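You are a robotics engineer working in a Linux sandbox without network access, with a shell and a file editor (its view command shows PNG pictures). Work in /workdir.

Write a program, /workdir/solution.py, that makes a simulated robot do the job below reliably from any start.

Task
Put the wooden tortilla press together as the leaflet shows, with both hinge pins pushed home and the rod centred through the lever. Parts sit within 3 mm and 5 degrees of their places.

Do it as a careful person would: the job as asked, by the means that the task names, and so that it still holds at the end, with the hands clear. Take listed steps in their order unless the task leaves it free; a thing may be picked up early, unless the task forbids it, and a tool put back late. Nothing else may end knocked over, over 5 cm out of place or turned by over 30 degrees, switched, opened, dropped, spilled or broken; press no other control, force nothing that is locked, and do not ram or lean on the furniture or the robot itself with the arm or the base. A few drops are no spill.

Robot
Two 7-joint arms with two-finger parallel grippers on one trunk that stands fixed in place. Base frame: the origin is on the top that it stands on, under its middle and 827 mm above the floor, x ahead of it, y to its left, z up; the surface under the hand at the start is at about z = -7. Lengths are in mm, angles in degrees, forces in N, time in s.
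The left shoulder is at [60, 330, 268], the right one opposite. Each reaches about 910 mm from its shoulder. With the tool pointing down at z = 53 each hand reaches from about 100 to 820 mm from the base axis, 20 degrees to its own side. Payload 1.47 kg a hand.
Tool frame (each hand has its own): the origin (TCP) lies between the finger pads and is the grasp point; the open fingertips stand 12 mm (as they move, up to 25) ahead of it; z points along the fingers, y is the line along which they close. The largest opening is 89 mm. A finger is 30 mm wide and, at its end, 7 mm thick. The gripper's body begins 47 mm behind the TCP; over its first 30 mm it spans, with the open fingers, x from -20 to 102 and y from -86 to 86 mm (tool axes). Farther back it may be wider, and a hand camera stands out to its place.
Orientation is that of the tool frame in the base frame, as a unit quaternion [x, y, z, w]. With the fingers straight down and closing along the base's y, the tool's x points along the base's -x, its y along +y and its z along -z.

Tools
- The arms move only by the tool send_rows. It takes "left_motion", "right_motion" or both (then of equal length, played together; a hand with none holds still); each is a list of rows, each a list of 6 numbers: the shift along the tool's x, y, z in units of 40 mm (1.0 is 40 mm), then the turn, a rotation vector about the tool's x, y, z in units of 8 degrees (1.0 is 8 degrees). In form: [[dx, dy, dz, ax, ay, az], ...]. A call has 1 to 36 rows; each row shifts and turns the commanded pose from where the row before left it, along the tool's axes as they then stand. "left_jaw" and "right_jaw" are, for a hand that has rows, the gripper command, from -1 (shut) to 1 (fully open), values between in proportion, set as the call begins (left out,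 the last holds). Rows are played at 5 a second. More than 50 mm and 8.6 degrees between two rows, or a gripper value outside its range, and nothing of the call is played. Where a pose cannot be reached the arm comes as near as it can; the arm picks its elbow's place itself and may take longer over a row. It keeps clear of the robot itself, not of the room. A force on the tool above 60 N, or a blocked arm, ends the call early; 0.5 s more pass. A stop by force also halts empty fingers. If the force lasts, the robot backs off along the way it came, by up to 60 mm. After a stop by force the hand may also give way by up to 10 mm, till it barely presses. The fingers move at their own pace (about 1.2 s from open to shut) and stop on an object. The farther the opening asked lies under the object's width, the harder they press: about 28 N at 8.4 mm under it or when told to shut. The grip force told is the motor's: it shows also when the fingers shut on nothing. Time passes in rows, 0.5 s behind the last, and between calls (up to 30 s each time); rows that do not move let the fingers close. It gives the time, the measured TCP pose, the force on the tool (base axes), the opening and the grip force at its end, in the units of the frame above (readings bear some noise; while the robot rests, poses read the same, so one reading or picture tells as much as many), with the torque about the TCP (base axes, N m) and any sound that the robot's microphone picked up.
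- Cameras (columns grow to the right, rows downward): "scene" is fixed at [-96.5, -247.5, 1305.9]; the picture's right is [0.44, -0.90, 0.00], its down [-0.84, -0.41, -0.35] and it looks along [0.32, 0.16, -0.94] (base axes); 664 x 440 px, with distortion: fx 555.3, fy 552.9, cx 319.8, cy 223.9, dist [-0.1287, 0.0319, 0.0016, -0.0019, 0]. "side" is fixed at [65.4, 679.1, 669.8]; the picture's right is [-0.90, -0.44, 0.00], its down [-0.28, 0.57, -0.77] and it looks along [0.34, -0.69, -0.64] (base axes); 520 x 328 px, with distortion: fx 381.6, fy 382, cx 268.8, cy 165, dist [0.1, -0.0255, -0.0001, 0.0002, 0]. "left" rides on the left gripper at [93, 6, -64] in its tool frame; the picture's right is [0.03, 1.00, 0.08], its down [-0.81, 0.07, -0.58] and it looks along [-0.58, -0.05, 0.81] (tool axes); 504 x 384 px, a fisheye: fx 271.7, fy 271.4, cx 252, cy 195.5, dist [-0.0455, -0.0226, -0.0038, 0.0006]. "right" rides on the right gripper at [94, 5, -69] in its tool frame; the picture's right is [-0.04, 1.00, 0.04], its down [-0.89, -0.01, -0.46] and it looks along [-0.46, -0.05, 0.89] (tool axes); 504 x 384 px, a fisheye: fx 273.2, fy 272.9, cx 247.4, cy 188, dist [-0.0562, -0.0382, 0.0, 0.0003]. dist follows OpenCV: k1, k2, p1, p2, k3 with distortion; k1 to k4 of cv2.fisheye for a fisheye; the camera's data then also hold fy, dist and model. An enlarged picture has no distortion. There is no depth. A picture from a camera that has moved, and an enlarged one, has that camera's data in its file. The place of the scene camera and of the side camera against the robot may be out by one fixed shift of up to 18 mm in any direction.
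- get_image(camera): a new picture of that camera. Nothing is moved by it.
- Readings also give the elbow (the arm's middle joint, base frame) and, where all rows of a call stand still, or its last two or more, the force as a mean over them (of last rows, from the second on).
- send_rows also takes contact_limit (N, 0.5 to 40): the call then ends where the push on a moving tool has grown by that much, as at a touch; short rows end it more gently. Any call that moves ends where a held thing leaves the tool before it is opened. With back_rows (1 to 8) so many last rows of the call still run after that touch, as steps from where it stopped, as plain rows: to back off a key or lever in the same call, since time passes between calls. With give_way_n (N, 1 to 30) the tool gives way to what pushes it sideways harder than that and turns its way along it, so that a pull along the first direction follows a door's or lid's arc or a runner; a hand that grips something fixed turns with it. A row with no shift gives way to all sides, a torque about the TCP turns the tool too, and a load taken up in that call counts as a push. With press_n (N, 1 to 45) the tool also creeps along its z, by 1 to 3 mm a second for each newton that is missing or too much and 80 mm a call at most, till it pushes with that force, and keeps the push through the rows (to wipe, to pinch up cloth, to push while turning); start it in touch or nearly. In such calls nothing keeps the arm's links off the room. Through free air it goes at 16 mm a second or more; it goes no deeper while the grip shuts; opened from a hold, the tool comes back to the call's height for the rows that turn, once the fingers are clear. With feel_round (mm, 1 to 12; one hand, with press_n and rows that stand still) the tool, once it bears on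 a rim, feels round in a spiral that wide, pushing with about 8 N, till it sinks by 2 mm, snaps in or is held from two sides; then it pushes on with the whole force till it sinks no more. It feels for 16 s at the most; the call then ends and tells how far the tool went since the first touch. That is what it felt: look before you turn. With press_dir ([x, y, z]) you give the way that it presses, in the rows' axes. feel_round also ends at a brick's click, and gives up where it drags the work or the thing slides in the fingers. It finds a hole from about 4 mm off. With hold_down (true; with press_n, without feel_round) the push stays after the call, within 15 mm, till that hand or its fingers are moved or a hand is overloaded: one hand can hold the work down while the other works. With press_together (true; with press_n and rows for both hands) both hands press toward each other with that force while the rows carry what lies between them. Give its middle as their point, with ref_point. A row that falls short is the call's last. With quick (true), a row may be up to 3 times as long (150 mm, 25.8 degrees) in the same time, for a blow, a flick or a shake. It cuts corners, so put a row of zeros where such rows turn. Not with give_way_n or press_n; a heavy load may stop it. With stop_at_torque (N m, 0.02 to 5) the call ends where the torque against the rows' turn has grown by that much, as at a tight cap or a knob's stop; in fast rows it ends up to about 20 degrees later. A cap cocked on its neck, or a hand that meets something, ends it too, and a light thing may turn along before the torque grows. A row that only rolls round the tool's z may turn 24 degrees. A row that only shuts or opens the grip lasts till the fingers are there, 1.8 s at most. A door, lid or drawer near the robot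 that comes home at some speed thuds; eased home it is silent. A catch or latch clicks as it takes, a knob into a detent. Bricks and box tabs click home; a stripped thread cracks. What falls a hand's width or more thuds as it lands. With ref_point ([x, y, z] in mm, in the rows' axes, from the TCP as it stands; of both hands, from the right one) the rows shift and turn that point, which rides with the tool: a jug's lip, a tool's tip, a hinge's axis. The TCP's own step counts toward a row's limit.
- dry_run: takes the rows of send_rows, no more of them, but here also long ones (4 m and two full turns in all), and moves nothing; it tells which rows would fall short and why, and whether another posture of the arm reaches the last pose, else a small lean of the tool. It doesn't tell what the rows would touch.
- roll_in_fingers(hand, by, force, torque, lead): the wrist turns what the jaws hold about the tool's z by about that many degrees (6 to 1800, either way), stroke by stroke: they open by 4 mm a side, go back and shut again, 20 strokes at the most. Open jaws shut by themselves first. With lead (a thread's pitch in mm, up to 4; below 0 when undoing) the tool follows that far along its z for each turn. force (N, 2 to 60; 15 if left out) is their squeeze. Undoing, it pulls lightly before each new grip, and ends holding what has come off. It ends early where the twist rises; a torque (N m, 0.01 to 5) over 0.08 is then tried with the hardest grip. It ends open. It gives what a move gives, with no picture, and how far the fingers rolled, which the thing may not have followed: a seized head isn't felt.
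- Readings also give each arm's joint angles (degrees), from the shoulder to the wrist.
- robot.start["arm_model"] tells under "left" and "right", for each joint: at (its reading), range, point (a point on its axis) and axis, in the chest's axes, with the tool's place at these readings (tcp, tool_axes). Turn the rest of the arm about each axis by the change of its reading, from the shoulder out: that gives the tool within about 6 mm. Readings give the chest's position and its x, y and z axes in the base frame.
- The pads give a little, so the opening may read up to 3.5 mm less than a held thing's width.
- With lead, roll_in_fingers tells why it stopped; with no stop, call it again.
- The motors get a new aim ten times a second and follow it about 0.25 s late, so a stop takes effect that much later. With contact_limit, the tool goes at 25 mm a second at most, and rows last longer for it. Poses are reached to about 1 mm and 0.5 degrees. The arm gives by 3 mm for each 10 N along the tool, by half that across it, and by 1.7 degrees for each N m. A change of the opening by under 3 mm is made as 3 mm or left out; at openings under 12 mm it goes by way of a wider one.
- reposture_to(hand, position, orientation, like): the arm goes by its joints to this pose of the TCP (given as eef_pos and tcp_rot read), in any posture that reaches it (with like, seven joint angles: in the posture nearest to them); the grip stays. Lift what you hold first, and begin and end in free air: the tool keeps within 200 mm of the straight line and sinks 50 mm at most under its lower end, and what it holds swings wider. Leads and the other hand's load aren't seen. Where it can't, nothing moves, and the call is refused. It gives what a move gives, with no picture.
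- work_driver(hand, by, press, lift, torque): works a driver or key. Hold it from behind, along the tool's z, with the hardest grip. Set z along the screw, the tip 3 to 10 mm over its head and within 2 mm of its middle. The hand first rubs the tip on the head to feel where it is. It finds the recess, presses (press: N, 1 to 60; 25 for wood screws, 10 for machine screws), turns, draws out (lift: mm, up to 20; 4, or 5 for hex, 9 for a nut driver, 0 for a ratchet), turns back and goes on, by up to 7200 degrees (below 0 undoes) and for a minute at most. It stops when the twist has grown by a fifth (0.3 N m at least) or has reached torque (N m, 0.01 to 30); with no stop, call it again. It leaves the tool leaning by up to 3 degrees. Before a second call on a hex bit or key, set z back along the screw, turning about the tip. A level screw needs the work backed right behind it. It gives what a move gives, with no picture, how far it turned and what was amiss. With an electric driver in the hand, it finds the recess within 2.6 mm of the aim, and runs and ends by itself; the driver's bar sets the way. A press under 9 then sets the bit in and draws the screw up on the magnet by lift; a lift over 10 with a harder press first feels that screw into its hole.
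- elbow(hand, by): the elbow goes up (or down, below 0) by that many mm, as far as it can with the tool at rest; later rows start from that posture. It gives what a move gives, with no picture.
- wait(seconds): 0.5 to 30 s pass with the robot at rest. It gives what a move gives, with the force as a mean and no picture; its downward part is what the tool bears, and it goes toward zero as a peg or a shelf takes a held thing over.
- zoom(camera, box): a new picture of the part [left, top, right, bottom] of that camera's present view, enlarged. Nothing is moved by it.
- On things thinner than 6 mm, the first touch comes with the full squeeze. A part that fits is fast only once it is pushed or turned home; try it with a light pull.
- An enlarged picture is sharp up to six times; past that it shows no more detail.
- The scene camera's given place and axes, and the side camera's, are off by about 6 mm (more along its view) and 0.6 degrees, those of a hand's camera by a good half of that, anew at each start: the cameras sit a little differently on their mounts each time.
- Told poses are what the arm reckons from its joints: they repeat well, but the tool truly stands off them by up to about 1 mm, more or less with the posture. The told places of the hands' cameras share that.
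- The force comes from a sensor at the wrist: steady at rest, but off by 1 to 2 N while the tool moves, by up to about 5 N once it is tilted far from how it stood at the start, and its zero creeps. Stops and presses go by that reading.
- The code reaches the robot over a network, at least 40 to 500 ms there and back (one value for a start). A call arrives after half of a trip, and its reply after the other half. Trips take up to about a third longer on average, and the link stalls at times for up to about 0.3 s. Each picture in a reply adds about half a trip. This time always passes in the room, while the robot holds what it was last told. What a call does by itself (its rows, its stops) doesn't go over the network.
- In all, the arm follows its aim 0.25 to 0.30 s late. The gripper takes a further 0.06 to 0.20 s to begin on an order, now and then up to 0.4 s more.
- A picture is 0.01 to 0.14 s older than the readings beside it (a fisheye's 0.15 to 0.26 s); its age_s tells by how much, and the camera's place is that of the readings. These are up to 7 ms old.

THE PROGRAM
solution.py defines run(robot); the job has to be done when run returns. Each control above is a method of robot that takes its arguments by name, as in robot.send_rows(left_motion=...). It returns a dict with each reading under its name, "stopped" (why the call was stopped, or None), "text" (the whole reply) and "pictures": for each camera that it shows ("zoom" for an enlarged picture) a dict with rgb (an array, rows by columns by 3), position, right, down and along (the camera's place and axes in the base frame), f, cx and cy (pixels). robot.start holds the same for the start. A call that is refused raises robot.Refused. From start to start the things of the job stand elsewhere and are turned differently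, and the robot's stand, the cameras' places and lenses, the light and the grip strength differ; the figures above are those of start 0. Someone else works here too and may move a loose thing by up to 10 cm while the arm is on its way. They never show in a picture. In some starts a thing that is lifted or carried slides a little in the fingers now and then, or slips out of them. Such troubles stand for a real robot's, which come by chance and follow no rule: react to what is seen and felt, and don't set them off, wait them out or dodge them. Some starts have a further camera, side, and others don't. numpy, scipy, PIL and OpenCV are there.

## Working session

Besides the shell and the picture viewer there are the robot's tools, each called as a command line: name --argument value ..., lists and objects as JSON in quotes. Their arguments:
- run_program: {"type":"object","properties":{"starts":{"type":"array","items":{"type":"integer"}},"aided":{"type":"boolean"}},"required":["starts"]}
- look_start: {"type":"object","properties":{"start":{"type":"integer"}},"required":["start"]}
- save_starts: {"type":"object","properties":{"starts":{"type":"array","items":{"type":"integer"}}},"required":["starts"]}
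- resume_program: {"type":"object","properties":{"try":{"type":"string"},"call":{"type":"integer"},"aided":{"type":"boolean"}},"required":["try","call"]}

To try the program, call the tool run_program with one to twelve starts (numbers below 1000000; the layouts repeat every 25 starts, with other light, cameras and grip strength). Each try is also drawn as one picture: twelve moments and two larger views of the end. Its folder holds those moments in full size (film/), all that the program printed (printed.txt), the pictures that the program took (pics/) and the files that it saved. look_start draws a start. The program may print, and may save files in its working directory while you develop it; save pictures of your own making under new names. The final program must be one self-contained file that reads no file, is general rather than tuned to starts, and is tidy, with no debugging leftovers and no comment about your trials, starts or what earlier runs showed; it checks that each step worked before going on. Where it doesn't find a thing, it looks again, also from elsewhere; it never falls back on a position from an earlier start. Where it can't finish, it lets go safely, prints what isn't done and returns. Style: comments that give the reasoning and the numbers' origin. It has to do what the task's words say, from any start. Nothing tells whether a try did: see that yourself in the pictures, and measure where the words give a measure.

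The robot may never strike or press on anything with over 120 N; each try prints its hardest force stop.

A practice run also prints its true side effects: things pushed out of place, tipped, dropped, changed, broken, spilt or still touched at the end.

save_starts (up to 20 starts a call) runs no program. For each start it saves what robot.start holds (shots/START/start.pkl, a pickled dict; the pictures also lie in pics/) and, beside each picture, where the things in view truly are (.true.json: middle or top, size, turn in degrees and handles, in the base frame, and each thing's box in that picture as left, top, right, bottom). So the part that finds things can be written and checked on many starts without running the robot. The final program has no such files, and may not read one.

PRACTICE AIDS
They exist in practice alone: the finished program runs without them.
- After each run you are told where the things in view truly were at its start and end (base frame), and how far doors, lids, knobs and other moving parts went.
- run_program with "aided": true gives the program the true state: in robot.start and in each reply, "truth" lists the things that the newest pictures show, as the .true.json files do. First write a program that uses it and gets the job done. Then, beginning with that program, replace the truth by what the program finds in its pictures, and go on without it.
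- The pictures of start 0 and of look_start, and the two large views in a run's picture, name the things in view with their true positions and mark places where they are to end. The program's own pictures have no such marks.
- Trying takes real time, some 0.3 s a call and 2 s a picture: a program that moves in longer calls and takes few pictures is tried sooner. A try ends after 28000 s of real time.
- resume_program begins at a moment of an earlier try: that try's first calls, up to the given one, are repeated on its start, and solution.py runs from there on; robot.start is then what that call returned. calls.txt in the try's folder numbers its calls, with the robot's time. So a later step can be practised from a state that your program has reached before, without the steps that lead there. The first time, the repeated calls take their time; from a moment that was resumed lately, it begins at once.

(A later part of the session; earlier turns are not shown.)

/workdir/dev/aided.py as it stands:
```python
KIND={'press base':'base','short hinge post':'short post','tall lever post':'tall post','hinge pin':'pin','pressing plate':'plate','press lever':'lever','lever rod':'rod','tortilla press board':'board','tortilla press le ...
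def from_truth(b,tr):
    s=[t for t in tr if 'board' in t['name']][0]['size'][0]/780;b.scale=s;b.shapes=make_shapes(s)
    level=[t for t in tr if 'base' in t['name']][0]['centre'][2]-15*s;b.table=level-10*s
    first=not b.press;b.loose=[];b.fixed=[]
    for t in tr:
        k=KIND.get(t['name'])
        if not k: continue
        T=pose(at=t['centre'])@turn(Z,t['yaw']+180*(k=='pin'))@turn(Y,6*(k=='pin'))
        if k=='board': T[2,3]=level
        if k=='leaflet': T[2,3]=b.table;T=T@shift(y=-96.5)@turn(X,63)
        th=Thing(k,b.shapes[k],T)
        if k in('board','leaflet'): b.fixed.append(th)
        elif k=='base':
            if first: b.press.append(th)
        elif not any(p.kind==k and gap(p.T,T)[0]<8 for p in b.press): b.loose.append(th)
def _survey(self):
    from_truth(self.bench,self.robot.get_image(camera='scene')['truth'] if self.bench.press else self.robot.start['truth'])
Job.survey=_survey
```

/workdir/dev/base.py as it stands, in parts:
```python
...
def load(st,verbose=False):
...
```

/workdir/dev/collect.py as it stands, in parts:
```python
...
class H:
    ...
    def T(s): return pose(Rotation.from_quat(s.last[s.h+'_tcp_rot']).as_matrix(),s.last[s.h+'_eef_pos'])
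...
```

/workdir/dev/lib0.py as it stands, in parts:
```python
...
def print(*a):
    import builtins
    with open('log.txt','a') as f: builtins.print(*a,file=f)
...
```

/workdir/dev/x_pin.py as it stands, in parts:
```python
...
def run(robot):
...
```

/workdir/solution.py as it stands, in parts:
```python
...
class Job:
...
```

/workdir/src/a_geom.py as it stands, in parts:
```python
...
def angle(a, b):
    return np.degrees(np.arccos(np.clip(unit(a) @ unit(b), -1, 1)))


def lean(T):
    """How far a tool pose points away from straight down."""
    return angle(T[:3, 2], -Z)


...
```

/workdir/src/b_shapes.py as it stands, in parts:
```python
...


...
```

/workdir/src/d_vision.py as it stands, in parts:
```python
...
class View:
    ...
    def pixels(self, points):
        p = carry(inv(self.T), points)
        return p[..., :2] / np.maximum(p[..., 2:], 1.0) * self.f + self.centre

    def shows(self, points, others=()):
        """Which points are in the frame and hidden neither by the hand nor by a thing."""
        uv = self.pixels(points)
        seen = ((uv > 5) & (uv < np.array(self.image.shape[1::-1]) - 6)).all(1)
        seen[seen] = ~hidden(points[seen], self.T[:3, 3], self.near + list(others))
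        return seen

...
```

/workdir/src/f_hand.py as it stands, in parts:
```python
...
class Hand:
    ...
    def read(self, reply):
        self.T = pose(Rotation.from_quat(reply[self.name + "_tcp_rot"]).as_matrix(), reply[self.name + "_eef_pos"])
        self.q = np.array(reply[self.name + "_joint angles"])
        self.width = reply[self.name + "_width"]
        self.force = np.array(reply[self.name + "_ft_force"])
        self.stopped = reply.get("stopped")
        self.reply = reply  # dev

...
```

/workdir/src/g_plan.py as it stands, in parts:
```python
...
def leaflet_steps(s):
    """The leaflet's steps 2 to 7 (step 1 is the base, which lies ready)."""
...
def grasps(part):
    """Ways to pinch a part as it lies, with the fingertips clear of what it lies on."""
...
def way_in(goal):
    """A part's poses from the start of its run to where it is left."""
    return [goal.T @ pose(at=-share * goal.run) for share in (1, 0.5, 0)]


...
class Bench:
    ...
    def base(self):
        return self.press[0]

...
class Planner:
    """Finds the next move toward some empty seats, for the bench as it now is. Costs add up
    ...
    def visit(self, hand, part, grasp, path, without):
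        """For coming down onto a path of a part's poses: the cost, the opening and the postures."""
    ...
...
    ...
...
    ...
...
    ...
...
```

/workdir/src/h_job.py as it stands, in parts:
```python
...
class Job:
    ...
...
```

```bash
                for postures, cost in itertools.islice(bench.postures(hand, [bench.aloft(hand, T), T], obstacles), 0, 5, 2):
                    found.append((cost + rank + (lean(T) / 40) ** 2, postures[0], T, hand.bulk(postures)))
        return sorted(found, key=lambda stance: stance[0])

    def brace(self, hand, goal, postures):
        """The other hand's stances (cost, posture above, pose) that are clear of a pushing hand."""
        side = np.sign(self.bench.base.T[:3, 0] @ goal.T[:3, :3] @ goal.run)
        if (hand, side) not in self.braces:
            self.braces[hand, side] = self.stances(self.bench.other(hand), goal.seat, side)
        pusher = hand.bulk(postures[[0, 1, -1]])
        for cost, q, T, bulk in self.braces[hand, side]:
            if between_arms(bulk, pusher) > 3:
                yield cost, q, T

    def seat_goals(self, part, grasp):
        """The ways in which a part in this grasp can go into one of the seats."""
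        for seat, S in itertools.product(self.seats, symmetries(part.kind)):
            way = -seat.way if part.kind == "rod" and carry(grasp.T, (0, 0, 15))[0] > 0 else seat.way
            # Pads that would meet the post leave the rest of the way to a push from behind.
            pads = extent(placed(grasp.T, finger_boxes(grasp.width)[:1]), way)[1]
            short = max(0, pads + 1.4 + seat.depth - reach(part.shape, way)) if part.kind in ROUND else 0
            short += 2 * (short > 0)
            if seat.depth - short > 15:
                yield Goal(self.bench.base.T @ seat.T @ S @ pose(at=-short * way), (seat.depth + 8 - short) * way, seat)

    def cheapest(self, part, options, without, bound=DEAREST, holder=None):
        """The cheapest of some (grasp, goal) pairs as a move, or None. `holder` has the part already."""
        bench, best = self.bench, None
        around = [t.solids() for t in bench.things(bench.press + without) if t.kind != "board"] + [bench.trunk]
        options = [(grasp.cost + (lean(part.T @ grasp.T) / 40) ** 2 * (not holder) + (lean(goal.T @ grasp.T) / 40) ** 2
                    + self.whim * self.random.random(), grasp, goal)
                   for grasp, goal in options if lean(goal.T @ grasp.T) < STEEPEST]
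        for (cost, grasp, goal), hand in itertools.product(sorted(options, key=lambda o: o[0]),
                                                           [holder] if holder else bench.hands):
            if cost > bound - 0.7:  # hardly any pair of visits costs less
                break
            opening = 0
            if grasp.width and not holder:
                picking, opening, _ = self.visit(hand, part, grasp, [part.T], without)
                cost += picking
                if cost > bound or clearance(hand.solids(part.T @ grasp.T, grasp.width + 12), part.solids(), 3) < 2:
                    continue
            placing, _, postures = self.visit(hand, part, grasp, way_in(goal), without)
            cost += placing
            if cost < bound and goal.seat and part.kind in ROUND:
                cost += next(self.brace(hand, goal, postures), [np.inf])[0] / 2
            if cost < bound and all(clearance(part.at(T).solids(), np.concatenate(around), 2) > 1 for T in way_in(goal)):
                best, bound = Move(cost, hand, part, grasp, opening, goal), cost
        return best

    def direct(self, part, without, bound=DEAREST):
        """A part straight into a seat; one that is stuck in it already is pushed the rest of the way."""
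        for seat in self.seats:
            if part.kind in ROUND and self.bench.engaged(part, seat):
                rest = carry(inv(part.T), (self.bench.base.T @ seat.T)[:3, 3])[0]
                way = X if part.kind == "pin" else np.sign(rest) * X
                goal = Goal(part.T @ shift(rest), (abs(rest) + 7) * way, seat)
                return self.cheapest(part, [(grasp, goal) for grasp in pushes(part, way)], without, bound)
        return self.cheapest(part, [(g, goal) for g in grasps(part) for goal in self.seat_goals(part, g)], without, bound)

    def spots(self, part, supports, avoid=()):
        """Poses in which a part can be set down as it lay before: at a few free places, from
        where both hands reach best outward, and at least 130 mm from the points to `avoid`."""
        bench, places, found = self.bench, [], []
        rest = max(resting_poses(part.kind, part.shape, every=True), key=lambda T: T[2, :3] @ part.T[2, :3])
        grid = sorted(itertools.product(range(220, 521, 20), range(-380, 381, 20)),
                      key=lambda p: np.hypot(p[0] - 400, p[1]))
        obstacles = bench.solids([part])
        low, high = part.shape.boxes.min((0, 1)) - 8, part.shape.boxes.max((0, 1)) + 8
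        corners = np.array(list(itertools.product(*zip(low, high))))
        turns = [turn(Z, yaw) @ rest for yaw in range(0, 360, 45)]
        for place, support in itertools.product(np.array(grid), [t for t in bench.fixed + bench.press if t.kind in supports]):
            if len(places) > 5 or any(np.linalg.norm(place - p) < 90 for p in places) \
                    or any(np.linalg.norm(place - p[:2]) < 130 for p in avoid):
                continue
            top, here = support.shape.boxes[0, 1, 2], []
            for T in shift(*place, support.T[2, 3] + top) @ np.array(turns):
                feet = carry(inv(support.T) @ T, corners) * (1, 1, 0) + (0, 0, top - 1)
                if box_distance(feet, support.shape.boxes).max() <= 0 \
                        and clearance(part.at(raised(T, 9)).solids(), obstacles, 8) > 7:
                    here.append(T)
            if len(here) > 3:
                places.append(place)
                found += here
        return found

    def set_down(self, part, T, without, bound=DEAREST):
        goal = Goal(T, -10 * T[2, :3], None)
        return self.cheapest(part, [(grasp, goal) for grasp in grasps(part)], without, bound)

    def staged(self, part, without, bound=DEAREST):
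        """The first of two moves: to a spot where the part lies better for the second."""
        best = None
        for T in self.spots(part, ("board", "base", "plate")):
            second = self.direct(part.at(T), without, bound - 3)
            first = second and self.set_down(part, T, without, bound - 2 - second.cost)
            if first:
                best = first._replace(cost=first.cost + second.cost + 2)
                bound = best.cost - 0.5
        return best

    def best(self, parts, without=()):
        best = None
        for way, part in itertools.product((self.direct, self.staged), parts):
            if not best or way == self.direct or best.cost > 6:
                best = way(part, [part, *without], best.cost if best else self.DEAREST) or best
        return best

    def next_move(self):
        bench = self.bench
        parts = [t for t in bench.loose if t.kind == self.seats[0].kind]
        if not parts:
            raise Lost(f"a {self.seats[0].kind} is nowhere to be seen")
        parts = [t for t in parts if any(bench.engaged(t, seat) for seat in self.seats)] or parts
        move = self.best(parts)
        # Otherwise some loose thing near the part or its seat has to be put aside first.
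        busy = [t.T[:3, 3] for t in parts] + [carry(bench.base.T @ s.T, -s.depth * s.way) for s in self.seats]
        for thing in bench.loose:
            near = box_distance(carry(inv(thing.T), busy), thing.shape.boxes).min() < 120
            self.visits.clear()
            if not move and near and thing not in parts and self.best(parts, [thing]):
                moves = (self.set_down(thing, T, [thing]) for T in self.spots(thing, ("board",), busy))
                move = next(filter(None, moves), None)
        if not move:
            raise Lost(f"no hand can bring a {parts[0].kind} to its place")
        return move

    def held_move(self, hand, part, to_seat):
        """What to do with a part that is still in the fingers after a setback."""
        grasp = Grasp(inv(hand.load.T), hand.width, 0)
        options = [(grasp, goal) for goal in self.seat_goals(part, grasp)] if to_seat else []
        move = self.cheapest(part, options, [part], holder=hand) or self.cheapest(
            part, [(grasp, Goal(T, -10 * T[2, :3], None)) for T in [part.T] + self.spots(part, ("board",))],
            [part], holder=hand)
        if not move:
            raise Trouble(f"no place to put the {part.kind} down")
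        return move
E
python - <<'E'
import sys;sys.path.insert(0,'/workdir');from sub import *
sub('src/c_arm.py',('''    def solve(self''','''    def allows(self, q):
        """Whether postures keep off the joints' ends. Joint 4 under 30 degrees is an almost
        stretched arm, where rows go astray; from 166 on the arm is folded onto itself."""
        return (np.minimum(q - self.low, self.high - q).min(-1) > 7) & (q[..., 3] > 30) & (q[..., 3] < 160)

    def solve(self'''),
('''            # Joint 4 under 30 degrees is an almost stretched arm, where rows go astray; from
            # 166 on the arm is folded onto itself.
''',''),('(margin.min(1) > 7) & (q[:, 3] > 30) & (q[:, 3] < 160) & (joints','self.allows(q) & (joints'))
sub('src/b_shapes.py',('RED, STEEL = 0, 1\n','RED, STEEL = 0, 1\nROUND = ("pin", "rod")\n'),
('''def fingertip(width):''','''def resting_poses(kind, shape, every=False):
    """How a part can lie on the plane z = 0, up to a turn about z. Poses that only differ
    by the part's symmetry are left out unless `every` is set."""
    if kind == "pin":  # on its head's rim and its tip
        return [shift(z=0.67 * shape.profile[:, 1].max()) @ turn(Y, 6.2)]
    turns = [pose()]
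    if "post" in kind:
        turns += [turn(X, 180)] + [turn(axis, by) for axis in (X, Y) for by in (90, -90)[:1 + every]]
    return [raised(T, -extent(placed(T, shape.boxes))[0]) for T in turns]


def fingertip(width):'''))
E
cat > src/h_job.py <<'E'


# ---------------------------------------------------------------------------
# The job
# ---------------------------------------------------------------------------

SEATED = 1.5, 1.8, 3  # mm along, mm across, degrees: inside the task's 3 mm and 5 degrees


def landmarks(things, near=None, within=np.inf):
    """Some points on things' edges as seen from above, and the radius of a ball round them."""
    T = things[0].T
    points = carry(T, Group(things).outline(carry(inv(T), T[:3, 3] + 500 * Z))[:, :3])
    if near is not None:
        points = points[np.linalg.norm(points - near, axis=1) < within]
    points = points[::max(1, len(points) // 60)]
    return points, np.linalg.norm(points - (points.min(0) + points.max(0)) / 2, axis=1).max() + 25


def seat_mouth(goal, part):
    """The point of a part at its goal, in its own frame, where it has to fit closely."""
    boxes = part.shape.boxes
    if part.kind == "plate":
        return boxes[1].mean(0)
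    if part.kind == "lever":
        return np.array([0, boxes[0, 0, 1] + 13, 0])
    way = unit(goal.run)
    return way * (reach(part.shape, way) + 8) - goal.run


class Job:
    def __init__(self, robot):
        self.robot = robot
        self.hands = [Hand(robot, name) for name in HANDS]
        self.bench = Bench(self.hands)
        self.hand = self.hands[0]  # the one at work
        self.held = None  # the part in its fingers, with the pose at which it lay
        self.steps = leaflet_steps(1.0)

    # -- getting about ------------------------------------------------------

    def swing(self, hand, q, T):
        if gap(hand.T, T)[0] < 3 and gap(hand.T, T)[1] < 1 and np.abs(q - hand.q).max() < 10:
            return
        for posture in self.bench.route(hand, hand.q, q)[:-1]:
            hand.swing(posture, hand.arm.forward(posture)[0][0])
        hand.swing(q, T)

    def go_above(self, path, load):
        """Swing to above the first pose of a path, in a posture that suits all of it."""
        above = self.bench.aloft(self.hand, path[0], load)
        postures, _ = self.bench.posture(self.hand, [above] + path, self.bench.solids())
        if postures is None:
            raise Trouble("out of reach")
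        self.swing(self.hand, postures[0], above)
        return postures

    def rise(self, hand):
        above = self.bench.aloft(hand, hand.aim, hand.load)
        if above[2, 3] > hand.aim[2, 3] + 3:
            hand.glide(above)

    def park(self, hand):
        self.rise(hand)
        if gap(hand.T, hand.siding)[0] > 10:
            self.swing(hand, hand.parked, hand.siding)

    def use(self, hand):
        """Let one hand have the table to itself: the other waits out to its side."""
        self.park(self.bench.other(hand))
        self.hand = hand

    # -- looking ------------------------------------------------------------

    def look(self, points, radius, liked, without):
        """Views of some points from two well-spaced places."""
        hand, views = self.hand, []
        for _ in range(2):
            self.swing(hand, *self.bench.viewpoint(hand, points, radius, liked, [v.T[:3, 3] for v in views],
                                                   self.bench.things(without)))
            hand.rest()
            if not hand.calibrated and hand.width > 88:
                hand.calibrate()
            views += hand.views((points.min(0) + points.max(0)) / 2, radius)
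        return views

    def refit(self, part, views, doubt=3.0, guesses=()):
        """Correct a part's pose from views, trying other `guesses` of it too."""
        others, length = self.bench.things([part]), np.ptp(part.shape.boxes, axis=(0, 1)).max()
        found = max((fit_firmly(part.shape, T, views,
                                freedom(T, pose(), (doubt, doubt, 0.7), np.array([20, 20, 60 * doubt]) / length),
                                freedom(T, pose(), doubt, 70 * doubt / length), others)
                     for T in [part.T, *guesses]), key=lambda f: f.score)
        note("refit", part.kind, len(views), round(found.score, 2), offset(part.T, found.T))  # dev
        show("refit", views, [part.at(found.T)], others)  # dev
        if found.score < FOUND:
            raise Lost(f"the {part.kind} is not where it was")
        part.T = upright(part.kind, found.T)

    def refit_press(self, views, about, doubt=3.0):
        """Correct the pose of the base, and all that is mounted on it, from views."""
        bench = self.bench
        T = bench.base.T
        found = fit(Group(bench.press), T, views, freedom(T, pose(), (doubt, doubt, 0.8), (0, 0, doubt / 3)),
                    bench.things(bench.press), carry(inv(T), about), most=450)
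        note("refit press", len(views), round(found.score, 2), offset(T, found.T))  # dev
        show("press", views, [Thing("g", Group(bench.press), found.T)], bench.things(bench.press))  # dev
        if found.score < FOUND:
            raise Lost("the base is not where it was")
        bench.put_press(found.T)

    def refit_load(self):
        """See how the part sits in the fingers; the pads leave it three ways to slide."""
        hand, load = self.hand, self.hand.load
        lines = load.shape.outline(carry(inv(load.T), hand.mount[:3, 3]))
        points = carry(hand.T @ load.T, lines[:, :3])
        middle = carry(hand.T, (45, 0, 25)) if load.kind in ("plate", "lever") else (points.min(0) + points.max(0)) / 2
        views = hand.views(middle, np.linalg.norm(points - middle, axis=1).max() + 12)
        if load.kind == "lever":
            views += hand.views(carry(hand.T, (-50, 0, 10)), 50)
        for view in views:
            view.T, view.near = hand.mount, [gripper_in_sight(pose(), hand.width + 1)]
        T = load.T
        for wide in (1, 3, 1):
            # One view tells distance poorly, so the pose from the grasp stands unless the part has slid.
            found = fit_firmly(load.shape, T, views, freedom(T, pose(), (0.3, 0.2, 0.3), 0.2, 0.7),
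                               freedom(T, pose(), (2 * wide, 0.4, 2 * wide), (0.5, 3 * wide, 0.7), 0.5),
                               about=carry(inv(T), (0, 0, 15)), tolerance=0.4, most=400)
            note("in hand", load.kind, wide, round(found.score, 2), round(found.size, 3), offset(pose(at=(0, 0, 15)), found.T @ inv(load.T) @ pose(at=(0, 0, 15))))  # dev
            T = found.T
            if found.score > FOUND + 0.1 and wide == 1:
                break
        show("hand", views, [load.at(T)], [])  # dev
        if found.score > FOUND:
            load.T = T

    def check(self, part, seat):
        """See where a part has come to lie, and against the base if it was put into a seat."""
        bench = self.bench
        points, radius = landmarks([part])
        views = self.look(points, max(radius, 70), self.hand.aim, [part])
        guesses = []
        if seat:
            self.refit_press(views, part.T[:3, 3])
            guesses = [part.T @ shift(x) for x in (-18, -9, 9)] if part.kind in ROUND \
                else [nearest_form(part.kind, bench.base.T @ seat.T, part.T)]
        self.refit(part, views, guesses=guesses)
        note("SEEN", part.kind, seat and bench.misfit(part, seat))  # dev

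    # -- handling -----------------------------------------------------------

    def take(self, move):
        bench, hand, part, grasp = self.bench, move.hand, move.part, move.grasp
        planned = part.T
        views = self.look(*landmarks([part]), bench.aloft(hand, part.T @ grasp.T), [part])
        self.refit(part, views, guesses=[part.T @ turn(X, 180)] * ("post" in part.kind))
        if max(gap(nearest_form(part.kind, planned, part.T), part.T)) > 4:
            raise Trouble(f"the {part.kind} lies otherwise than thought")
        pick = part.T @ grasp.T
        self.go_above([pick], part.at(inv(grasp.T)))
        over = extent(part.solids())[1] + 12 - extent(placed(pick, finger_boxes(move.opening)))[0]
        hand.glide(raised(pick, over), width=move.opening)
        hand.rest()
        last = hand.views(carry(pick, (0, 0, 15)), 55)
        self.refit(part, views + last, 1.0)
        if Evidence(part.shape, part.T, last, 5, bench.things([part])).score(0.9) < FOUND / 2:
            raise Lost(f"the {part.kind} has been moved")
        pick = part.T @ grasp.T
        hand.glide(raised(pick, over - 7))
        hand.glide(pick, 25, contact_limit=8)
        if gap(hand.T, pick)[0] > 3:
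            raise Lost("the fingers met something")
        hand.jaws(0)
        if not -4 < hand.width - grasp.width < 2:
            hand.jaws(move.opening)
            raise Lost(f"the fingers missed the {part.kind}")
        # The pads centre the part between them; in their plane it stays where it was.
        hand.load = part.at(nudge(offset(hand.T, pick) * [1, 0, 1, 0, 1, 0]) @ inv(grasp.T))
        hand.load_width, self.held = hand.width, part
        bench.loose.remove(part)
        self.rise(hand)

    def let_go(self):
        hand, part = self.hand, self.held
        part.T = upright(part.kind, hand.T @ hand.load.T)
        hand.load = None
        self.bench.loose.append(part)
        hand.jaws(hand.width + 10)
        self.rise(hand)

    @contextlib.contextmanager
    def held_down(self, goal, postures):
        """A pin or the rod takes about 10 N and the press slides at 5, so meanwhile the other
        hand presses it down, giving way sideways so as not to drag it."""
        if goal.seat.kind not in ROUND:
            yield
            return
        helper = self.bench.other(self.hand)
        helper.jaws(0)
        for _, q, T in itertools.islice(Planner(self.bench, []).brace(self.hand, goal, postures), 12):
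            with contextlib.suppress(Trouble):
                self.swing(helper, q, self.bench.aloft(helper, T))
                break
        else:
            raise Trouble("the other hand cannot hold the press")
        note("BRACE", helper.name, T[:3, 3], round(lean(T)))  # dev
        helper.glide(raised(T, 8))
        helper.press(-Z, 30, 15, give_way_n=2, hold_down=True)
        try:
            if abs(helper.T[2, 3] - T[2, 3]) > 5:
                raise Lost("the other hand missed the press")
            yield
        finally:
            helper.press(-Z, 1, 10, give_way_n=2)
            self.park(helper)

    def insert(self, goal, feeling):
        """Move the load along the last stretch to its goal; tells whether it went in."""
        hand, kind = self.hand, self.held.kind
        way, length = unit(goal.run), np.linalg.norm(goal.run)
        start, mouth, end = (goal.T @ pose(at=by * way) @ inv(hand.load.T)
                             for by in (-length, 4 - length, 0 if kind == "rod" else 2))
        forward = goal.T[:3, :3] @ way

        def advance():
            if kind in ROUND:  # from 12 mm in it is fast, and can be pushed on from behind
                return hand.drive(end, 16) < length - 20
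            for limit in (4, 8, 12):  # passing a chamfer may take more than the first
                hand.glide(end, 8, contact_limit=limit)
                if (end - hand.T)[:3, 3] @ forward < 5.5:
                    return True
            return False

        hand.glide(mouth)
        if advance():
            return True
        if feeling:
            hand.press(forward, 8, 2, feel_round=5)
            aside = carry(hand.T @ inv(mouth), mouth[:3, 3]) - mouth[:3, 3]
            end = pose(at=aside - (aside @ forward) * forward) @ end
            if advance():
                return True
        hand.glide(start, 15)
        return False

    def deliver(self, goal):
        bench, hand, part = self.bench, self.hand, self.held
        on_base = inv(bench.base.T) @ goal.T
        mouth = carry(goal.T, seat_mouth(goal, part))
        liked = bench.aloft(hand, way_in(goal)[0] @ inv(hand.load.T), hand.load)
        views = self.look(*landmarks(bench.press, mouth, 110 if part.kind == "plate" else 60), liked, bench.press)
        self.refit_press(views, mouth)
        self.refit_load()
        path = [T @ inv(hand.load.T) for T in way_in(goal._replace(T=bench.base.T @ on_base))]
        with self.held_down(goal, self.go_above(path, hand.load)):
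            hand.glide(raised(path[0], 15))
            hand.glide(path[0], 25, contact_limit=8)
            for feeling in (False, True):
                hand.rest()
                self.refit_load()
                if part.kind != "plate":  # which hides its seat
                    self.refit_press(views + hand.views(mouth, 60), mouth, 1.0)
                if self.insert(goal._replace(T=bench.base.T @ on_base), feeling):
                    return self.let_go()
            self.rise(hand)
            raise Trouble(f"the {part.kind} does not go in")

    def set_down(self, goal):
        hand = self.hand
        self.go_above([T @ inv(hand.load.T) for T in way_in(goal)], hand.load)
        hand.rest()
        self.refit_load()
        T = goal.T @ inv(hand.load.T)
        hand.glide(raised(T, 15))
        hand.glide(raised(T, -3), 8, contact_limit=4)
        self.let_go()

    def push(self, move):
        """Push a part that is stuck in its bore on with the shut fingers; a pin, till its head bears."""
        hand, goal = self.hand, move.goal
        path = [T @ move.grasp.T for T in way_in(goal)]
        forward = goal.T[:3, :3] @ unit(goal.run)
        beyond = 2 * (move.part.kind == "pin")
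        hand.jaws(0)
        with self.held_down(goal, self.go_above(path, move.part.at(inv(move.grasp.T)))):
            hand.glide(raised(path[0], 20))
            hand.glide(path[0], 25, contact_limit=8)
            if not hand.stopped:
                short = hand.drive(pose(at=beyond * forward) @ path[-1], 24)
                move.part.T = pose(at=-max(0, short - beyond) * forward) @ goal.T
                hand.glide(pose(at=-6 * forward) @ hand.aim)
            self.rise(hand)
        hand.jaws(60)

    # -- the leaflet's steps ------------------------------------------------

    def empty(self, seats):
        """The seats that are not filled yet. Loose parts found seated join the press."""
        bench = self.bench
        for part, seat in itertools.product(list(bench.loose), seats):
            if part.kind == seat.kind and (bench.misfit(part, seat) < SEATED).all():
                bench.loose.remove(part)
                bench.press.append(part)
        return [seat for seat in seats if not any(bench.engaged(part, seat) for part in bench.press)]

    def make(self, move):
        note("MOVE", move.part.kind, move.hand.name, round(move.cost, 2), (move.part.T @ move.grasp.T)[:3, 3], "->", move.goal.T[:3, 3], bool(move.goal.seat), "lean", round(lean(move.part.T @ move.grasp.T)), round(lean(move.goal.T @ move.grasp.T)), move.grasp.T[:3, 3], move.grasp.T[:3, 0], move.opening)  # dev
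        self.use(move.hand)
        if not move.grasp.width:
            self.push(move)
        else:
            if not move.hand.load:
                self.take(move)
            (self.deliver if move.goal.seat else self.set_down)(move.goal)
        self.check(move.part, move.goal.seat)

    def mount(self, seats):
        """Fill some seats, starting afresh from what the cameras show after each setback."""
        setbacks, with_load, lost = 0, 0, False
        for _ in range(14):
            try:
                for hand in self.hands:
                    hand.rest()
                    self.rise(hand)
                if lost:
                    self.survey()
                    lost = False
                if not self.empty(seats):
                    return
                planner = Planner(self.bench, self.empty(seats), 0.5 * max(0, setbacks - 1))
                with_load = with_load + 1 if self.hand.load else 0
                self.make(planner.held_move(self.hand, self.held, with_load == 1 and self.held.kind == seats[0].kind)
                          if with_load else planner.next_move())
            except Trouble as trouble:
                note("TROUBLE", repr(trouble))  # dev
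                setbacks, lost = setbacks + 1, lost or isinstance(trouble, Lost)
                if setbacks > MOST_SETBACKS:
                    raise
        raise Trouble(f"the {seats[0].kind} does not get to its place")

    def work(self):
        self.survey()
        self.steps = leaflet_steps(self.bench.scale)
        for seats in self.steps.values():
            self.mount(seats)


MOST_SETBACKS = 3


def run(robot):
    Job(robot).work()
E
python - <<'E'
import sys;sys.path.insert(0,'/workdir');from sub import *
sub('src/a_geom.py',('import itertools\n','import contextlib\nimport itertools\n'))
sub('src/b_shapes.py',('''def resting_poses(''','''def upright(kind, T):
    """A pose, for a round part rolled about its axis so that its z points upward."""
    return T @ turn(X, np.degrees(np.arctan2(-T[2, 1], T[2, 2]))) if kind in ROUND else T


def resting_poses('''))
sub('src/d_vision.py',('Fit = namedtuple("Fit", "T score size")\n','Fit = namedtuple("Fit", "T score size")\nFOUND = 0.4  # from near by, a shape that is there scores 0.5 to 0.9, one that is not under 0.35\n'))
E
cat dev/t_plan.py
```

```text
exec(open('dev/base.py').read());exec(open('dev/aided.py').read())
note=print
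class R: pass
for st in map(int,sys.argv[1:]):
    r=R();r.start=pickle.load(open(f'shots/{st}/start.pkl','rb'));tr=json.load(open(f'shots/{st}/pics/000_scene.true.json'))['things']
    j=Job(r);b=j.bench;from_truth(b,tr);print('start',st)
    for name,seats in leaflet_steps(b.scale).items():
        while seats:
            t=time.time()
            ms=[b.plan(p,lambda p,g:b.seat_goals(seats,p,g)) for p in b.loose if p.kind==seats[0].kind]
            ms=[m for m in ms if m]
            if not ms:
                print('  NONE',name,round(time.time()-t,1));p=[p for p in b.loose if p.kind==seats[0].kind][0];p.T=b.base.T@seats.pop().T;b.loose.remove(p);b.press.append(p);continue
            m=min(ms,key=lambda m:m.cost)
            print('  ',m.part.kind,m.hand.name,round(m.cost,2),'lean',round(lean(m.part.T@m.grasp.T)),round(lean(m.goal.T@m.grasp.T)),m.grasp.T[:3,3].round(),m.grasp.T[:3,0].round(1),round(m.opening-m.grasp.width),m.goal.run.round(),round(time.time()-t,1))
            m.part.T=m.goal.T
            if b.misfit(m.part,m.goal.seat)[0]<1:
                seats[:]=[s for s in seats if s is not m.goal.seat];b.loose.remove(m.part);b.press.append(m.part)
```

```bash
cd /workdir && sed -i 's/shift(z=0.67 \* shape/shift(z=0.8 * shape/' src/b_shapes.py && cat > dev/t_plan.py <<'E'
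exec(open('/workdir/dev/base.py').read());exec(open('/workdir/dev/aided.py').read())
note=lambda *a:0
class R: pass
def play(j,out=print):
    b=j.bench;ok=True
    for name,seats in leaflet_steps(b.scale).items():
        for k in range(8):
            if not j.empty(seats): break
            t=time.time();pl=Planner(b,j.empty(seats))
            try: m=pl.next_move()
            except Trouble as e:
                ok=False;out('  NONE',e,round(time.time()-t,1));p=[p for p in b.loose if p.kind==seats[0].kind][0];p.T=b.base.T@j.empty(seats)[0].T;continue
            out('  ',m.part.kind,m.hand.name,round(m.cost,2),'lean',round(lean(m.part.T@m.grasp.T)),round(lean(m.goal.T@m.grasp.T)),'PUSH' if not m.grasp.width else '' if m.goal.seat else ('STAGE',m.goal.T[:3,3].round()),m.goal.run.round(),round(time.time()-t,1),'s')
            m.part.T=upright(m.part.kind,m.goal.T)
    return ok
if __name__=='__main__':
  for st in map(int,sys.argv[1:]):
    r=R();r.start=pickle.load(open(f'shots/{st}/start.pkl','rb'));tr=json.load(open(f'shots/{st}/pics/000_scene.true.json'))['things']
    j=Job(r);b=j.bench;from_truth(b,tr);print('start',st,b.base.T[:3,3],tr[0]['yaw'])
    play(j)
E
(timeout 550 python dev/t_plan.py 0 1 2 5 > /tmp/a.txt 2>&1 &  timeout 550 python dev/t_plan.py 6 7 10 11 > /tmp/b.txt 2>&1; wait); cat /tmp/a.txt /tmp/b.txt | sed 's/  */ /g'
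```

```text
start 0 [342. 4. 18.] -93.0
 short post right 0.63 lean 0 0 [ -0. -0. -26.] 0.4 s
 short post left 1.88 lean 15 15 [ -0. -0. -26.] 0.3 s
 plate right 2.63 lean 0 0 [ -0. -0. -38.] 0.2 s
 pin left 3.82 lean 26 15 [44. 0. 0.] 4.7 s
 pin left 1.07 lean 0 0 PUSH [19. 0. 0.] 0.9 s
 pin right 5.18 lean 31 30 [56. 0. 0.] 2.5 s
 tall post left 1.02 lean 0 0 [ -0. -0. -26.] 0.9 s
 tall post right 1.49 lean 0 0 [ -0. -0. -26.] 0.9 s
 lever left 1.24 lean 0 0 [ -0. -0. -36.] 0.1 s
 rod left 3.42 lean 15 15 [36. 0. 0.] 3.7 s
 rod right 2.14 lean 15 15 PUSH [58. 0. 0.] 2.4 s
start 1 [293. 37. 19.] -175.0
 short post left 0.63 lean 0 0 [ -0. -0. -26.] 0.1 s
 short post right 1.63 lean 15 15 [ -0. -0. -26.] 0.3 s
 plate right 1.89 lean 0 0 [ -0. -0. -37.] 0.1 s
 pin left 2.17 lean 21 21 [43. 0. 0.] 2.2 s
 pin left 0.82 lean 0 0 PUSH [19. 0. 0.] 0.4 s
 pin left 4.93 lean 17 15 [55. 0. 0.] 2.5 s
 tall post right 0.91 lean 0 0 [ -0. -0. -26.] 1.5 s
 tall post right 2.39 lean 15 15 [ -0. -0. -26.] 1.3 s
 lever right 5.0 lean 30 30 [ -0. -0. -35.] 0.1 s
 rod left 3.23 lean 15 21 [40. 0. 0.] 3.0 s
 rod left 1.59 lean 15 15 PUSH [53. 0. 0.] 1.8 s
start 2 [353. 132. 19.] 99.0
 short post right 0.91 lean 0 0 [ -0. -0. -25.] 0.2 s
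 short post right 1.93 lean 0 0 [ -0. -0. -25.] 0.3 s
 plate left 2.91 lean 15 15 [ -0. -0. -36.] 0.2 s
 pin left 8.45 lean 6 6 ('STAGE', array([300., 0., 11.])) [ 1. -0. -10.] 113.8 s
 pin left 3.84 lean 26 33 [42. 0. 0.] 5.0 s
 pin left 3.15 lean 30 30 PUSH [19. 0. 0.] 1.9 s
 NONE no hand can bring a pin to its place 121.3
 tall post right 1.11 lean 0 0 [ -0. -0. -25.] 1.0 s
 tall post right 2.23 lean 15 15 [ -0. -0. -25.] 0.9 s
 lever left 1.83 lean 0 0 [ -0. -0. -35.] 0.5 s
 rod left 2.9 lean 15 21 [39. 0. 0.] 2.8 s
 rod left 1.09 lean 0 0 PUSH [52. 0. 0.] 1.7 s
start 5 [372. 31. 20.] -90.0
 short post right 0.69 lean 0 0 [ -0. -0. -26.] 0.1 s
 short post left 0.91 lean 0 0 [ -0. -0. -26.] 0.1 s
 plate right 1.48 lean 0 0 [ -0. -0. -37.] 0.0 s
 pin left 3.17 lean 6 0 [55. 0. 0.] 5.3 s
 pin right 3.65 lean 21 15 [43. 0. 0.] 2.0 s
 pin right 0.93 lean 0 0 PUSH [19. 0. 0.] 0.9 s
 tall post right 0.98 lean 15 15 [ -0. -0. -26.] 0.7 s
 tall post left 2.72 lean 15 15 [ -0. -0. -26.] 1.1 s
 lever right 1.26 lean 0 0 [ -0. -0. -35.] 0.2 s
 rod left 3.5 lean 15 15 [-36. -0. -0.] 4.5 s
 rod right 1.73 lean 15 15 PUSH [-58. -0. -0.] 2.6 s
start 6 [346. -65. 14.] -98.0
 short post left 0.82 lean 0 0 [ -0. -0. -25.] 0.2 s
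 short post right 1.04 lean 0 0 [ -0. -0. -25.] 0.2 s
 plate right 1.77 lean 0 0 [ -0. -0. -36.] 0.2 s
 pin left 3.34 lean 9 15 [53. 0. 0.] 2.2 s
 NONE no hand can bring a pin to its place 95.9
 tall post left 1.1 lean 15 15 [ -0. -0. -25.] 0.9 s
 tall post left 2.93 lean 15 15 [ -0. -0. -25.] 0.6 s
 lever left 1.64 lean 0 0 [ -0. -0. -34.] 0.3 s
 rod left 3.33 lean 15 15 [33. 0. 0.] 3.7 s
 rod left 2.55 lean 21 21 PUSH [56. 0. 0.] 3.2 s
start 7 [335. -31. 19.] -95.0
 short post left 0.96 lean 0 0 [ -0. -0. -26.] 0.4 s
 short post right 1.67 lean 0 0 [ -0. -0. -26.] 0.2 s
 plate right 2.0 lean 0 0 [ -0. -0. -38.] 0.1 s
 pin right 2.75 lean 21 21 [44. 0. 0.] 3.9 s
 pin right 0.7 lean 0 0 PUSH [19. 0. 0.] 0.8 s
 pin left 3.1 lean 9 15 [56. 0. 0.] 1.0 s
 tall post left 0.65 lean 0 0 [ -0. -0. -26.] 0.3 s
 tall post right 2.25 lean 15 15 [ -0. -0. -26.] 1.5 s
 lever left 1.33 lean 0 0 [ -0. -0. -36.] 0.2 s
 rod left 5.5 lean 30 41 [39. 0. 0.] 3.1 s
 rod left 1.93 lean 15 15 PUSH [55. 0. 0.] 2.5 s
start 10 [340. 3. 23.] -96.0
 short post right 1.19 lean 0 0 [ -0. -0. -26.] 0.5 s
 short post left 1.63 lean 15 15 [ -0. -0. -26.] 0.3 s
 plate right 1.89 lean 0 0 [ -0. -0. -38.] 0.2 s
 pin right 2.09 lean 21 21 [44. 0. 0.] 6.5 s
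 pin right 0.71 lean 0 0 PUSH [19. 0. 0.] 0.9 s
 pin left 3.06 lean 26 15 [44. 0. 0.] 2.4 s
 pin left 0.71 lean 0 0 PUSH [19. 0. 0.] 0.9 s
 tall post right 1.15 lean 0 0 [ -0. -0. -26.] 1.6 s
 tall post left 1.79 lean 15 15 [ -0. -0. -26.] 0.7 s
 lever left 1.24 lean 0 0 [ -0. -0. -36.] 0.2 s
 rod left 3.59 lean 15 15 [36. 0. 0.] 4.1 s
 rod right 2.24 lean 15 15 PUSH [58. 0. 0.] 2.6 s
start 11 [331. 29. 13.] -88.0
 short post left 0.6 lean 0 0 [ -0. -0. -25.] 0.2 s
 short post left 0.81 lean 0 0 [ -0. -0. -25.] 0.1 s
 plate right 2.03 lean 0 0 [ -0. -0. -36.] 0.1 s
 pin left 3.32 lean 6 15 [53. 0. 0.] 2.3 s
 NONE no hand can bring a pin to its place 101.8
 tall post left 1.23 lean 0 0 [ -0. -0. -25.] 1.5 s
 tall post right 1.83 lean 0 0 [ -0. -0. -25.] 0.8 s
 lever left 1.7 lean 0 0 [ -0. -0. -34.] 0.3 s
 rod left 3.91 lean 15 15 [-33. -0. -0.] 4.0 s
 rod right 2.0 lean 15 15 PUSH [-56. -0. -0.] 2.7 s
```

```bash
cd /workdir && cat > dev/t_why.py <<'E'
__name__='x';exec(open('/workdir/dev/t_plan.py').read())
for st in map(int,sys.argv[1:]):
    r=R();r.start=pickle.load(open(f'shots/{st}/start.pkl','rb'));tr=json.load(open(f'shots/{st}/pics/000_scene.true.json'))['things']
    j=Job(r);b=j.bench;from_truth(b,tr);S=list(leaflet_steps(b.scale).values())
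    for seats in S[:2]:
        for seat in seats:
            [p for p in b.loose if p.kind==seat.kind][0].T=b.base.T@seat.T;j.empty(seats)
    print(st,[(p.kind,p.T[:2,3].round()) for p in b.loose])
    for seat in S[2]:
        pl=Planner(b,[seat]);print(' seat',(b.base.T@seat.T)[:3,3],(b.base.T@seat.T)[:3,0])
        for p in [p for p in b.loose if p.kind=='pin']:
          for h in b.hands:
            G=list(grasps(p));pk=[pl.visit(h,p,g,[p.T],[p])[0] for g in G]
            V=[(pl.visit(h,p,g,way_in(goal),[p]),goal) for g in G for goal in pl.seat_goals(p,g) if lean(goal.T@g.T)<50]
            ok=[(v[0],next(pl.brace(h,goal,v[2]),[np.inf])[0]) for v,goal in V if v[2] is not None]
            print('   ',p.T[:2,3],h.name,len(G),'pick',min(pk),'n',len(V),'room',sum(v[1] is not None for v,_ in V),'posture',len(ok),'braced',sum(np.isfinite(o[1]) for o in ok),min([sum(o) for o in ok]+[99]),[len(v) for v in pl.braces.values()])
    print(' spots',[len(pl.spots(p,('board',),[b.base.T[:3,3]])) for p in b.loose])
E
(timeout 550 python dev/t_why.py 2 > /tmp/a.txt 2>&1 &  timeout 550 python dev/t_why.py 6 11 > /tmp/b.txt 2>&1; wait); cat /tmp/a.txt /tmp/b.txt | sed 's/  */ /g; s/array//g; s/\([0-9]\.[0-9][0-9]\)[0-9]*/\1/g'
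```

```text
2 [('tall post', ([ 358., -342.])), ('pin', ([469., 345.])), ('tall post', ([ 444., -249.])), ('pin', ([ 287., -334.])), ('lever', ([298., -88.])), ('rod', ([ 236., -250.]))]
 seat [259.14 55.36 45.81] [-0.16 0.99 0. ]
 [469. 345.] left 24 pick inf n 140 room 94 posture 83 braced 0 99 [78]
 [469. 345.] right 24 pick inf n 140 room 92 posture 74 braced 16 4.17 [78, 22]
 [ 287. -334.] left 24 pick 1.86 n 140 room 94 posture 83 braced 0 99 [78, 22]
 [ 287. -334.] right 24 pick inf n 140 room 92 posture 74 braced 16 4.17 [78, 22]
 seat [240.05 175.89 45.81] [ 0.16 -0.99 0. ]
 [469. 345.] left 24 pick inf n 140 room 75 posture 18 braced 6 2.31 [121]
 [469. 345.] right 24 pick inf n 140 room 73 posture 45 braced 0 99 [121, 121]
 [ 287. -334.] left 24 pick 1.86 n 140 room 75 posture 18 braced 6 2.31 [121, 121]
 [ 287. -334.] right 24 pick inf n 140 room 73 posture 45 braced 0 99 [121, 121]
 spots [44, 37, 44, 37, 12, 34]
6 [('tall post', ([ 193., -264.])), ('pin', ([563., 271.])), ('tall post', ([ 439., -267.])), ('pin', ([ 416., -333.])), ('lever', ([ 379., -205.])), ('rod', ([ 241., -299.]))]
 seat [455.89 -20.08 40.27] [-0.14 -0.99 0. ]
 [563. 271.] left 22 pick 0.40 n 128 room 90 posture 84 braced 43 2.00 [116]
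 [563. 271.] right 22 pick 1.36 n 128 room 87 posture 85 braced 0 99 [116, 101]
 [ 416. -333.] left 22 pick inf n 128 room 90 posture 84 braced 43 2.00 [116, 101]
 [ 416. -333.] right 22 pick inf n 128 room 87 posture 85 braced 0 99 [116, 101]
 seat [ 439.25 -138.47 40.27] [0.14 0.99 0. ]
 [563. 271.] left 22 pick 0.40 n 128 room 90 posture 62 braced 0 99 [130]
 [563. 271.] right 22 pick 1.36 n 128 room 87 posture 80 braced 40 0.82 [130, 128]
 [ 416. -333.] left 22 pick inf n 128 room 90 posture 62 braced 0 99 [130, 128]
 [ 416. -333.] right 22 pick inf n 128 room 87 posture 80 braced 40 0.82 [130, 128]
 spots [46, 40, 46, 40, 10, 42]
11 [('tall post', ([ 416., -315.])), ('pin', ([468., 175.])), ('tall post', ([ 326., -262.])), ('pin', ([ 177., -331.])), ('lever', ([ 355., -101.])), ('rod', ([ 230., -245.]))]
 seat [431.28 92.23 39.23] [ 0.03 -1. 0. ]
 [468. 175.] left 22 pick 0.15 n 128 room 84 posture 76 braced 35 2.03 [129]
 [468. 175.] right 22 pick 0.83 n 128 room 84 posture 73 braced 0 99 [129, 132]
 [ 177. -331.] left 22 pick inf n 128 room 84 posture 76 braced 35 2.03 [129, 132]
 [ 177. -331.] right 22 pick inf n 128 room 84 posture 73 braced 0 99 [129, 132]
 seat [435.45 -27.08 39.23] [-0.03 1. 0. ]
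 [468. 175.] left 22 pick 0.15 n 128 room 89 posture 85 braced 0 99 [120]
 [468. 175.] right 22 pick 0.83 n 128 room 89 posture 82 braced 41 1.00 [120, 126]
 [ 177. -331.] left 22 pick inf n 128 room 89 posture 85 braced 0 99 [120, 126]
 [ 177. -331.] right 22 pick inf n 128 room 89 posture 82 braced 41 1.00 [120, 126]
 spots [42, 38, 42, 38, 6, 28]
```

```bash
cd /workdir && cat > dev/v_at.py <<'E'
exec(open('/workdir/dev/base.py').read())
def ortho(V,c,z,half=90,res=.5):
    g=np.arange(-half,half,res);P=np.stack([c[0]-g[:,None]+0*g,c[1]-g+0*g[:,None],z+0*g+0*g[:,None]],-1)
    Q=P[::40,::40].reshape(-1,3)
    v=max([v for v in V if v.tag=='survey'],key=lambda v:v.shows(Q).mean()-angle(v.T[:3,3]-[*c,z],Z)/100)
    return (255*(cv2.remap(v.rgb,v.pixels(P).astype('f4'),None,cv2.INTER_CUBIC)/255.)**.7).astype('u1')
if __name__=='__main__':
    ims=[]
    for a in sys.argv[1:]:
        st,x,y=map(int,a.split(','));V,tr=load(st);ims.append(ortho(V,(x,y),8));print([(t['name'],t['centre'],t['yaw'],t['tilt']) for t in tr if np.hypot(t['centre'][0]-x,t['centre'][1]-y)<20])
    cv2.imwrite('/workdir/v/t.png',np.hstack(ims)[...,::-1])
E
python dev/v_at.py 2,469,345 6,416,-333 11,177,-331 2,287,-334; cat dev/collect.py | head -50
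```

```text
[('hinge pin', [469.0, 345.0, 8.0], -173.0, 22)]
[('hinge pin', [416.0, -333.0, 6.0], 151.0, 11)]
[('hinge pin', [177.0, -331.0, -3.0], 62.0, 11)]
[('hinge pin', [287.0, -334.0, 11.0], -129.0, 11)]
import pickle,time
def log(*a):
    with open('log.txt','a') as f: print(*a,file=f)
DOWN=pose(np.diag([-1.,1,-1]))
def cam_T(c): return pose(Rotation.from_matrix(np.stack([c['right'],c['down'],c['along']],1)).as_matrix(),c['position'])
class H:
    def __init__(s,robot,h,data):
        S=robot.start;s.r=robot;s.h=h;s.data=data;s.last=S;s.sg=1 if h=='left' else -1
        s.arm=Arm(S['arm_model'][h],pose(np.array(S['chest axes']).T,S['chest position']))
        c=S['pictures'][h];s.M=inv(s.T)@cam_T(c);s.K=np.array([[c['f'],0,c['cx']],[0,c['fy'],c['cy']],[0,0,1]]);s.dist=c['dist']
    @property
    def T(s): return pose(Rotation.from_quat(s.last[s.h+'_tcp_rot']).as_matrix(),s.last[s.h+'_eef_pos'])
    @property
    def q(s): return np.array(s.last[s.h+'_joint angles'])
    def go(s,T,legs=1):
        q,c=s.arm.solve([T],s.q);q0=s.q;t=time.time()
        if q is None: log('no ik',T[:3,3]);return False
        for k in range(1,legs+1):
            qq=q0+(q-q0)*k/legs;G=T if k==legs else s.arm.forward(qq)[0][0]
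            try: s.last=s.r.reposture_to(hand=s.h,position=G[:3,3].tolist(),orientation=Rotation.from_matrix(G[:3,:3]).as_quat().tolist(),like=qq.tolist())
            except s.r.Refused as e: log('refused',e,G[:3,3],qq);return False
        e0=offset(T,s.T)
        s.last=s.r.wait(seconds=.5)
        log(s.h,T[:3,3].round(),e0.round(2),offset(T,s.T).round(2),'dq',(s.q-q).round(),'travel',abs(q-q0).max().round(),s.last['time_s'],round(time.time()-t,1))
        return True
    def zoom(s,tag,P,half):
        p=carry(inv(s.T@s.M),P);c=p[:2]/p[2]
        u=cv2.fisheye.distortPoints(np.array([[c-[half,0],c+[half,0]]]),s.K,s.dist)[0]
        box=np.clip([u[0,0],u[:,1].min()-4,u[1,0],u[:,1].max()+4],0,[504,376,504,384]).tolist()
        z=s.r.zoom(camera=s.h,box=box)['pictures']['zoom']
        s.data.append(dict(tag=tag,h=s.h,pic=z,read={k:v for k,v in s.last.items() if k not in('pictures','truth','arm_model')}))
def run(robot):
    data=[];hs={h:H(robot,h,data) for h in HANDS}
    ray=turn(Y,-18)[:3,2]
    park=lambda a:shift(100,a.sg*800,250)@turn(Z,a.sg*180)@DOWN
    try:
        hs['right'].go(park(hs['right']),2)
        for h in HANDS:
            a=hs[h];first=True
            rows=[(540,-12,[75,220,360]),(375,0,[360,220,75]),(210,8,[75,220,360])]
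            if h=='right': rows=[(x,l,y[::-1]) for x,l,y in rows]
            for x,lean,ys in rows:
                for y in ys:
                    R=turn(Y,lean)@turn(X,-a.sg*8)@turn(Z,a.sg*90)@DOWN;tgt=np.array([x,a.sg*y,0.])
                    T=pose(R[:3,:3],tgt-R[:3,:3]@(ray*400+a.M[:3,3]))
                    if a.go(T,2 if first else 1): a.zoom('survey',tgt,.56)
                    first=False
                    if x==375 and y==220:
                        for s in(-1,1): a.zoom('finger',carry(a.T,[0,s*47,0]),.3)
            if round(robot.start['left_eef_pos'][2]) in(306,286,276):
```

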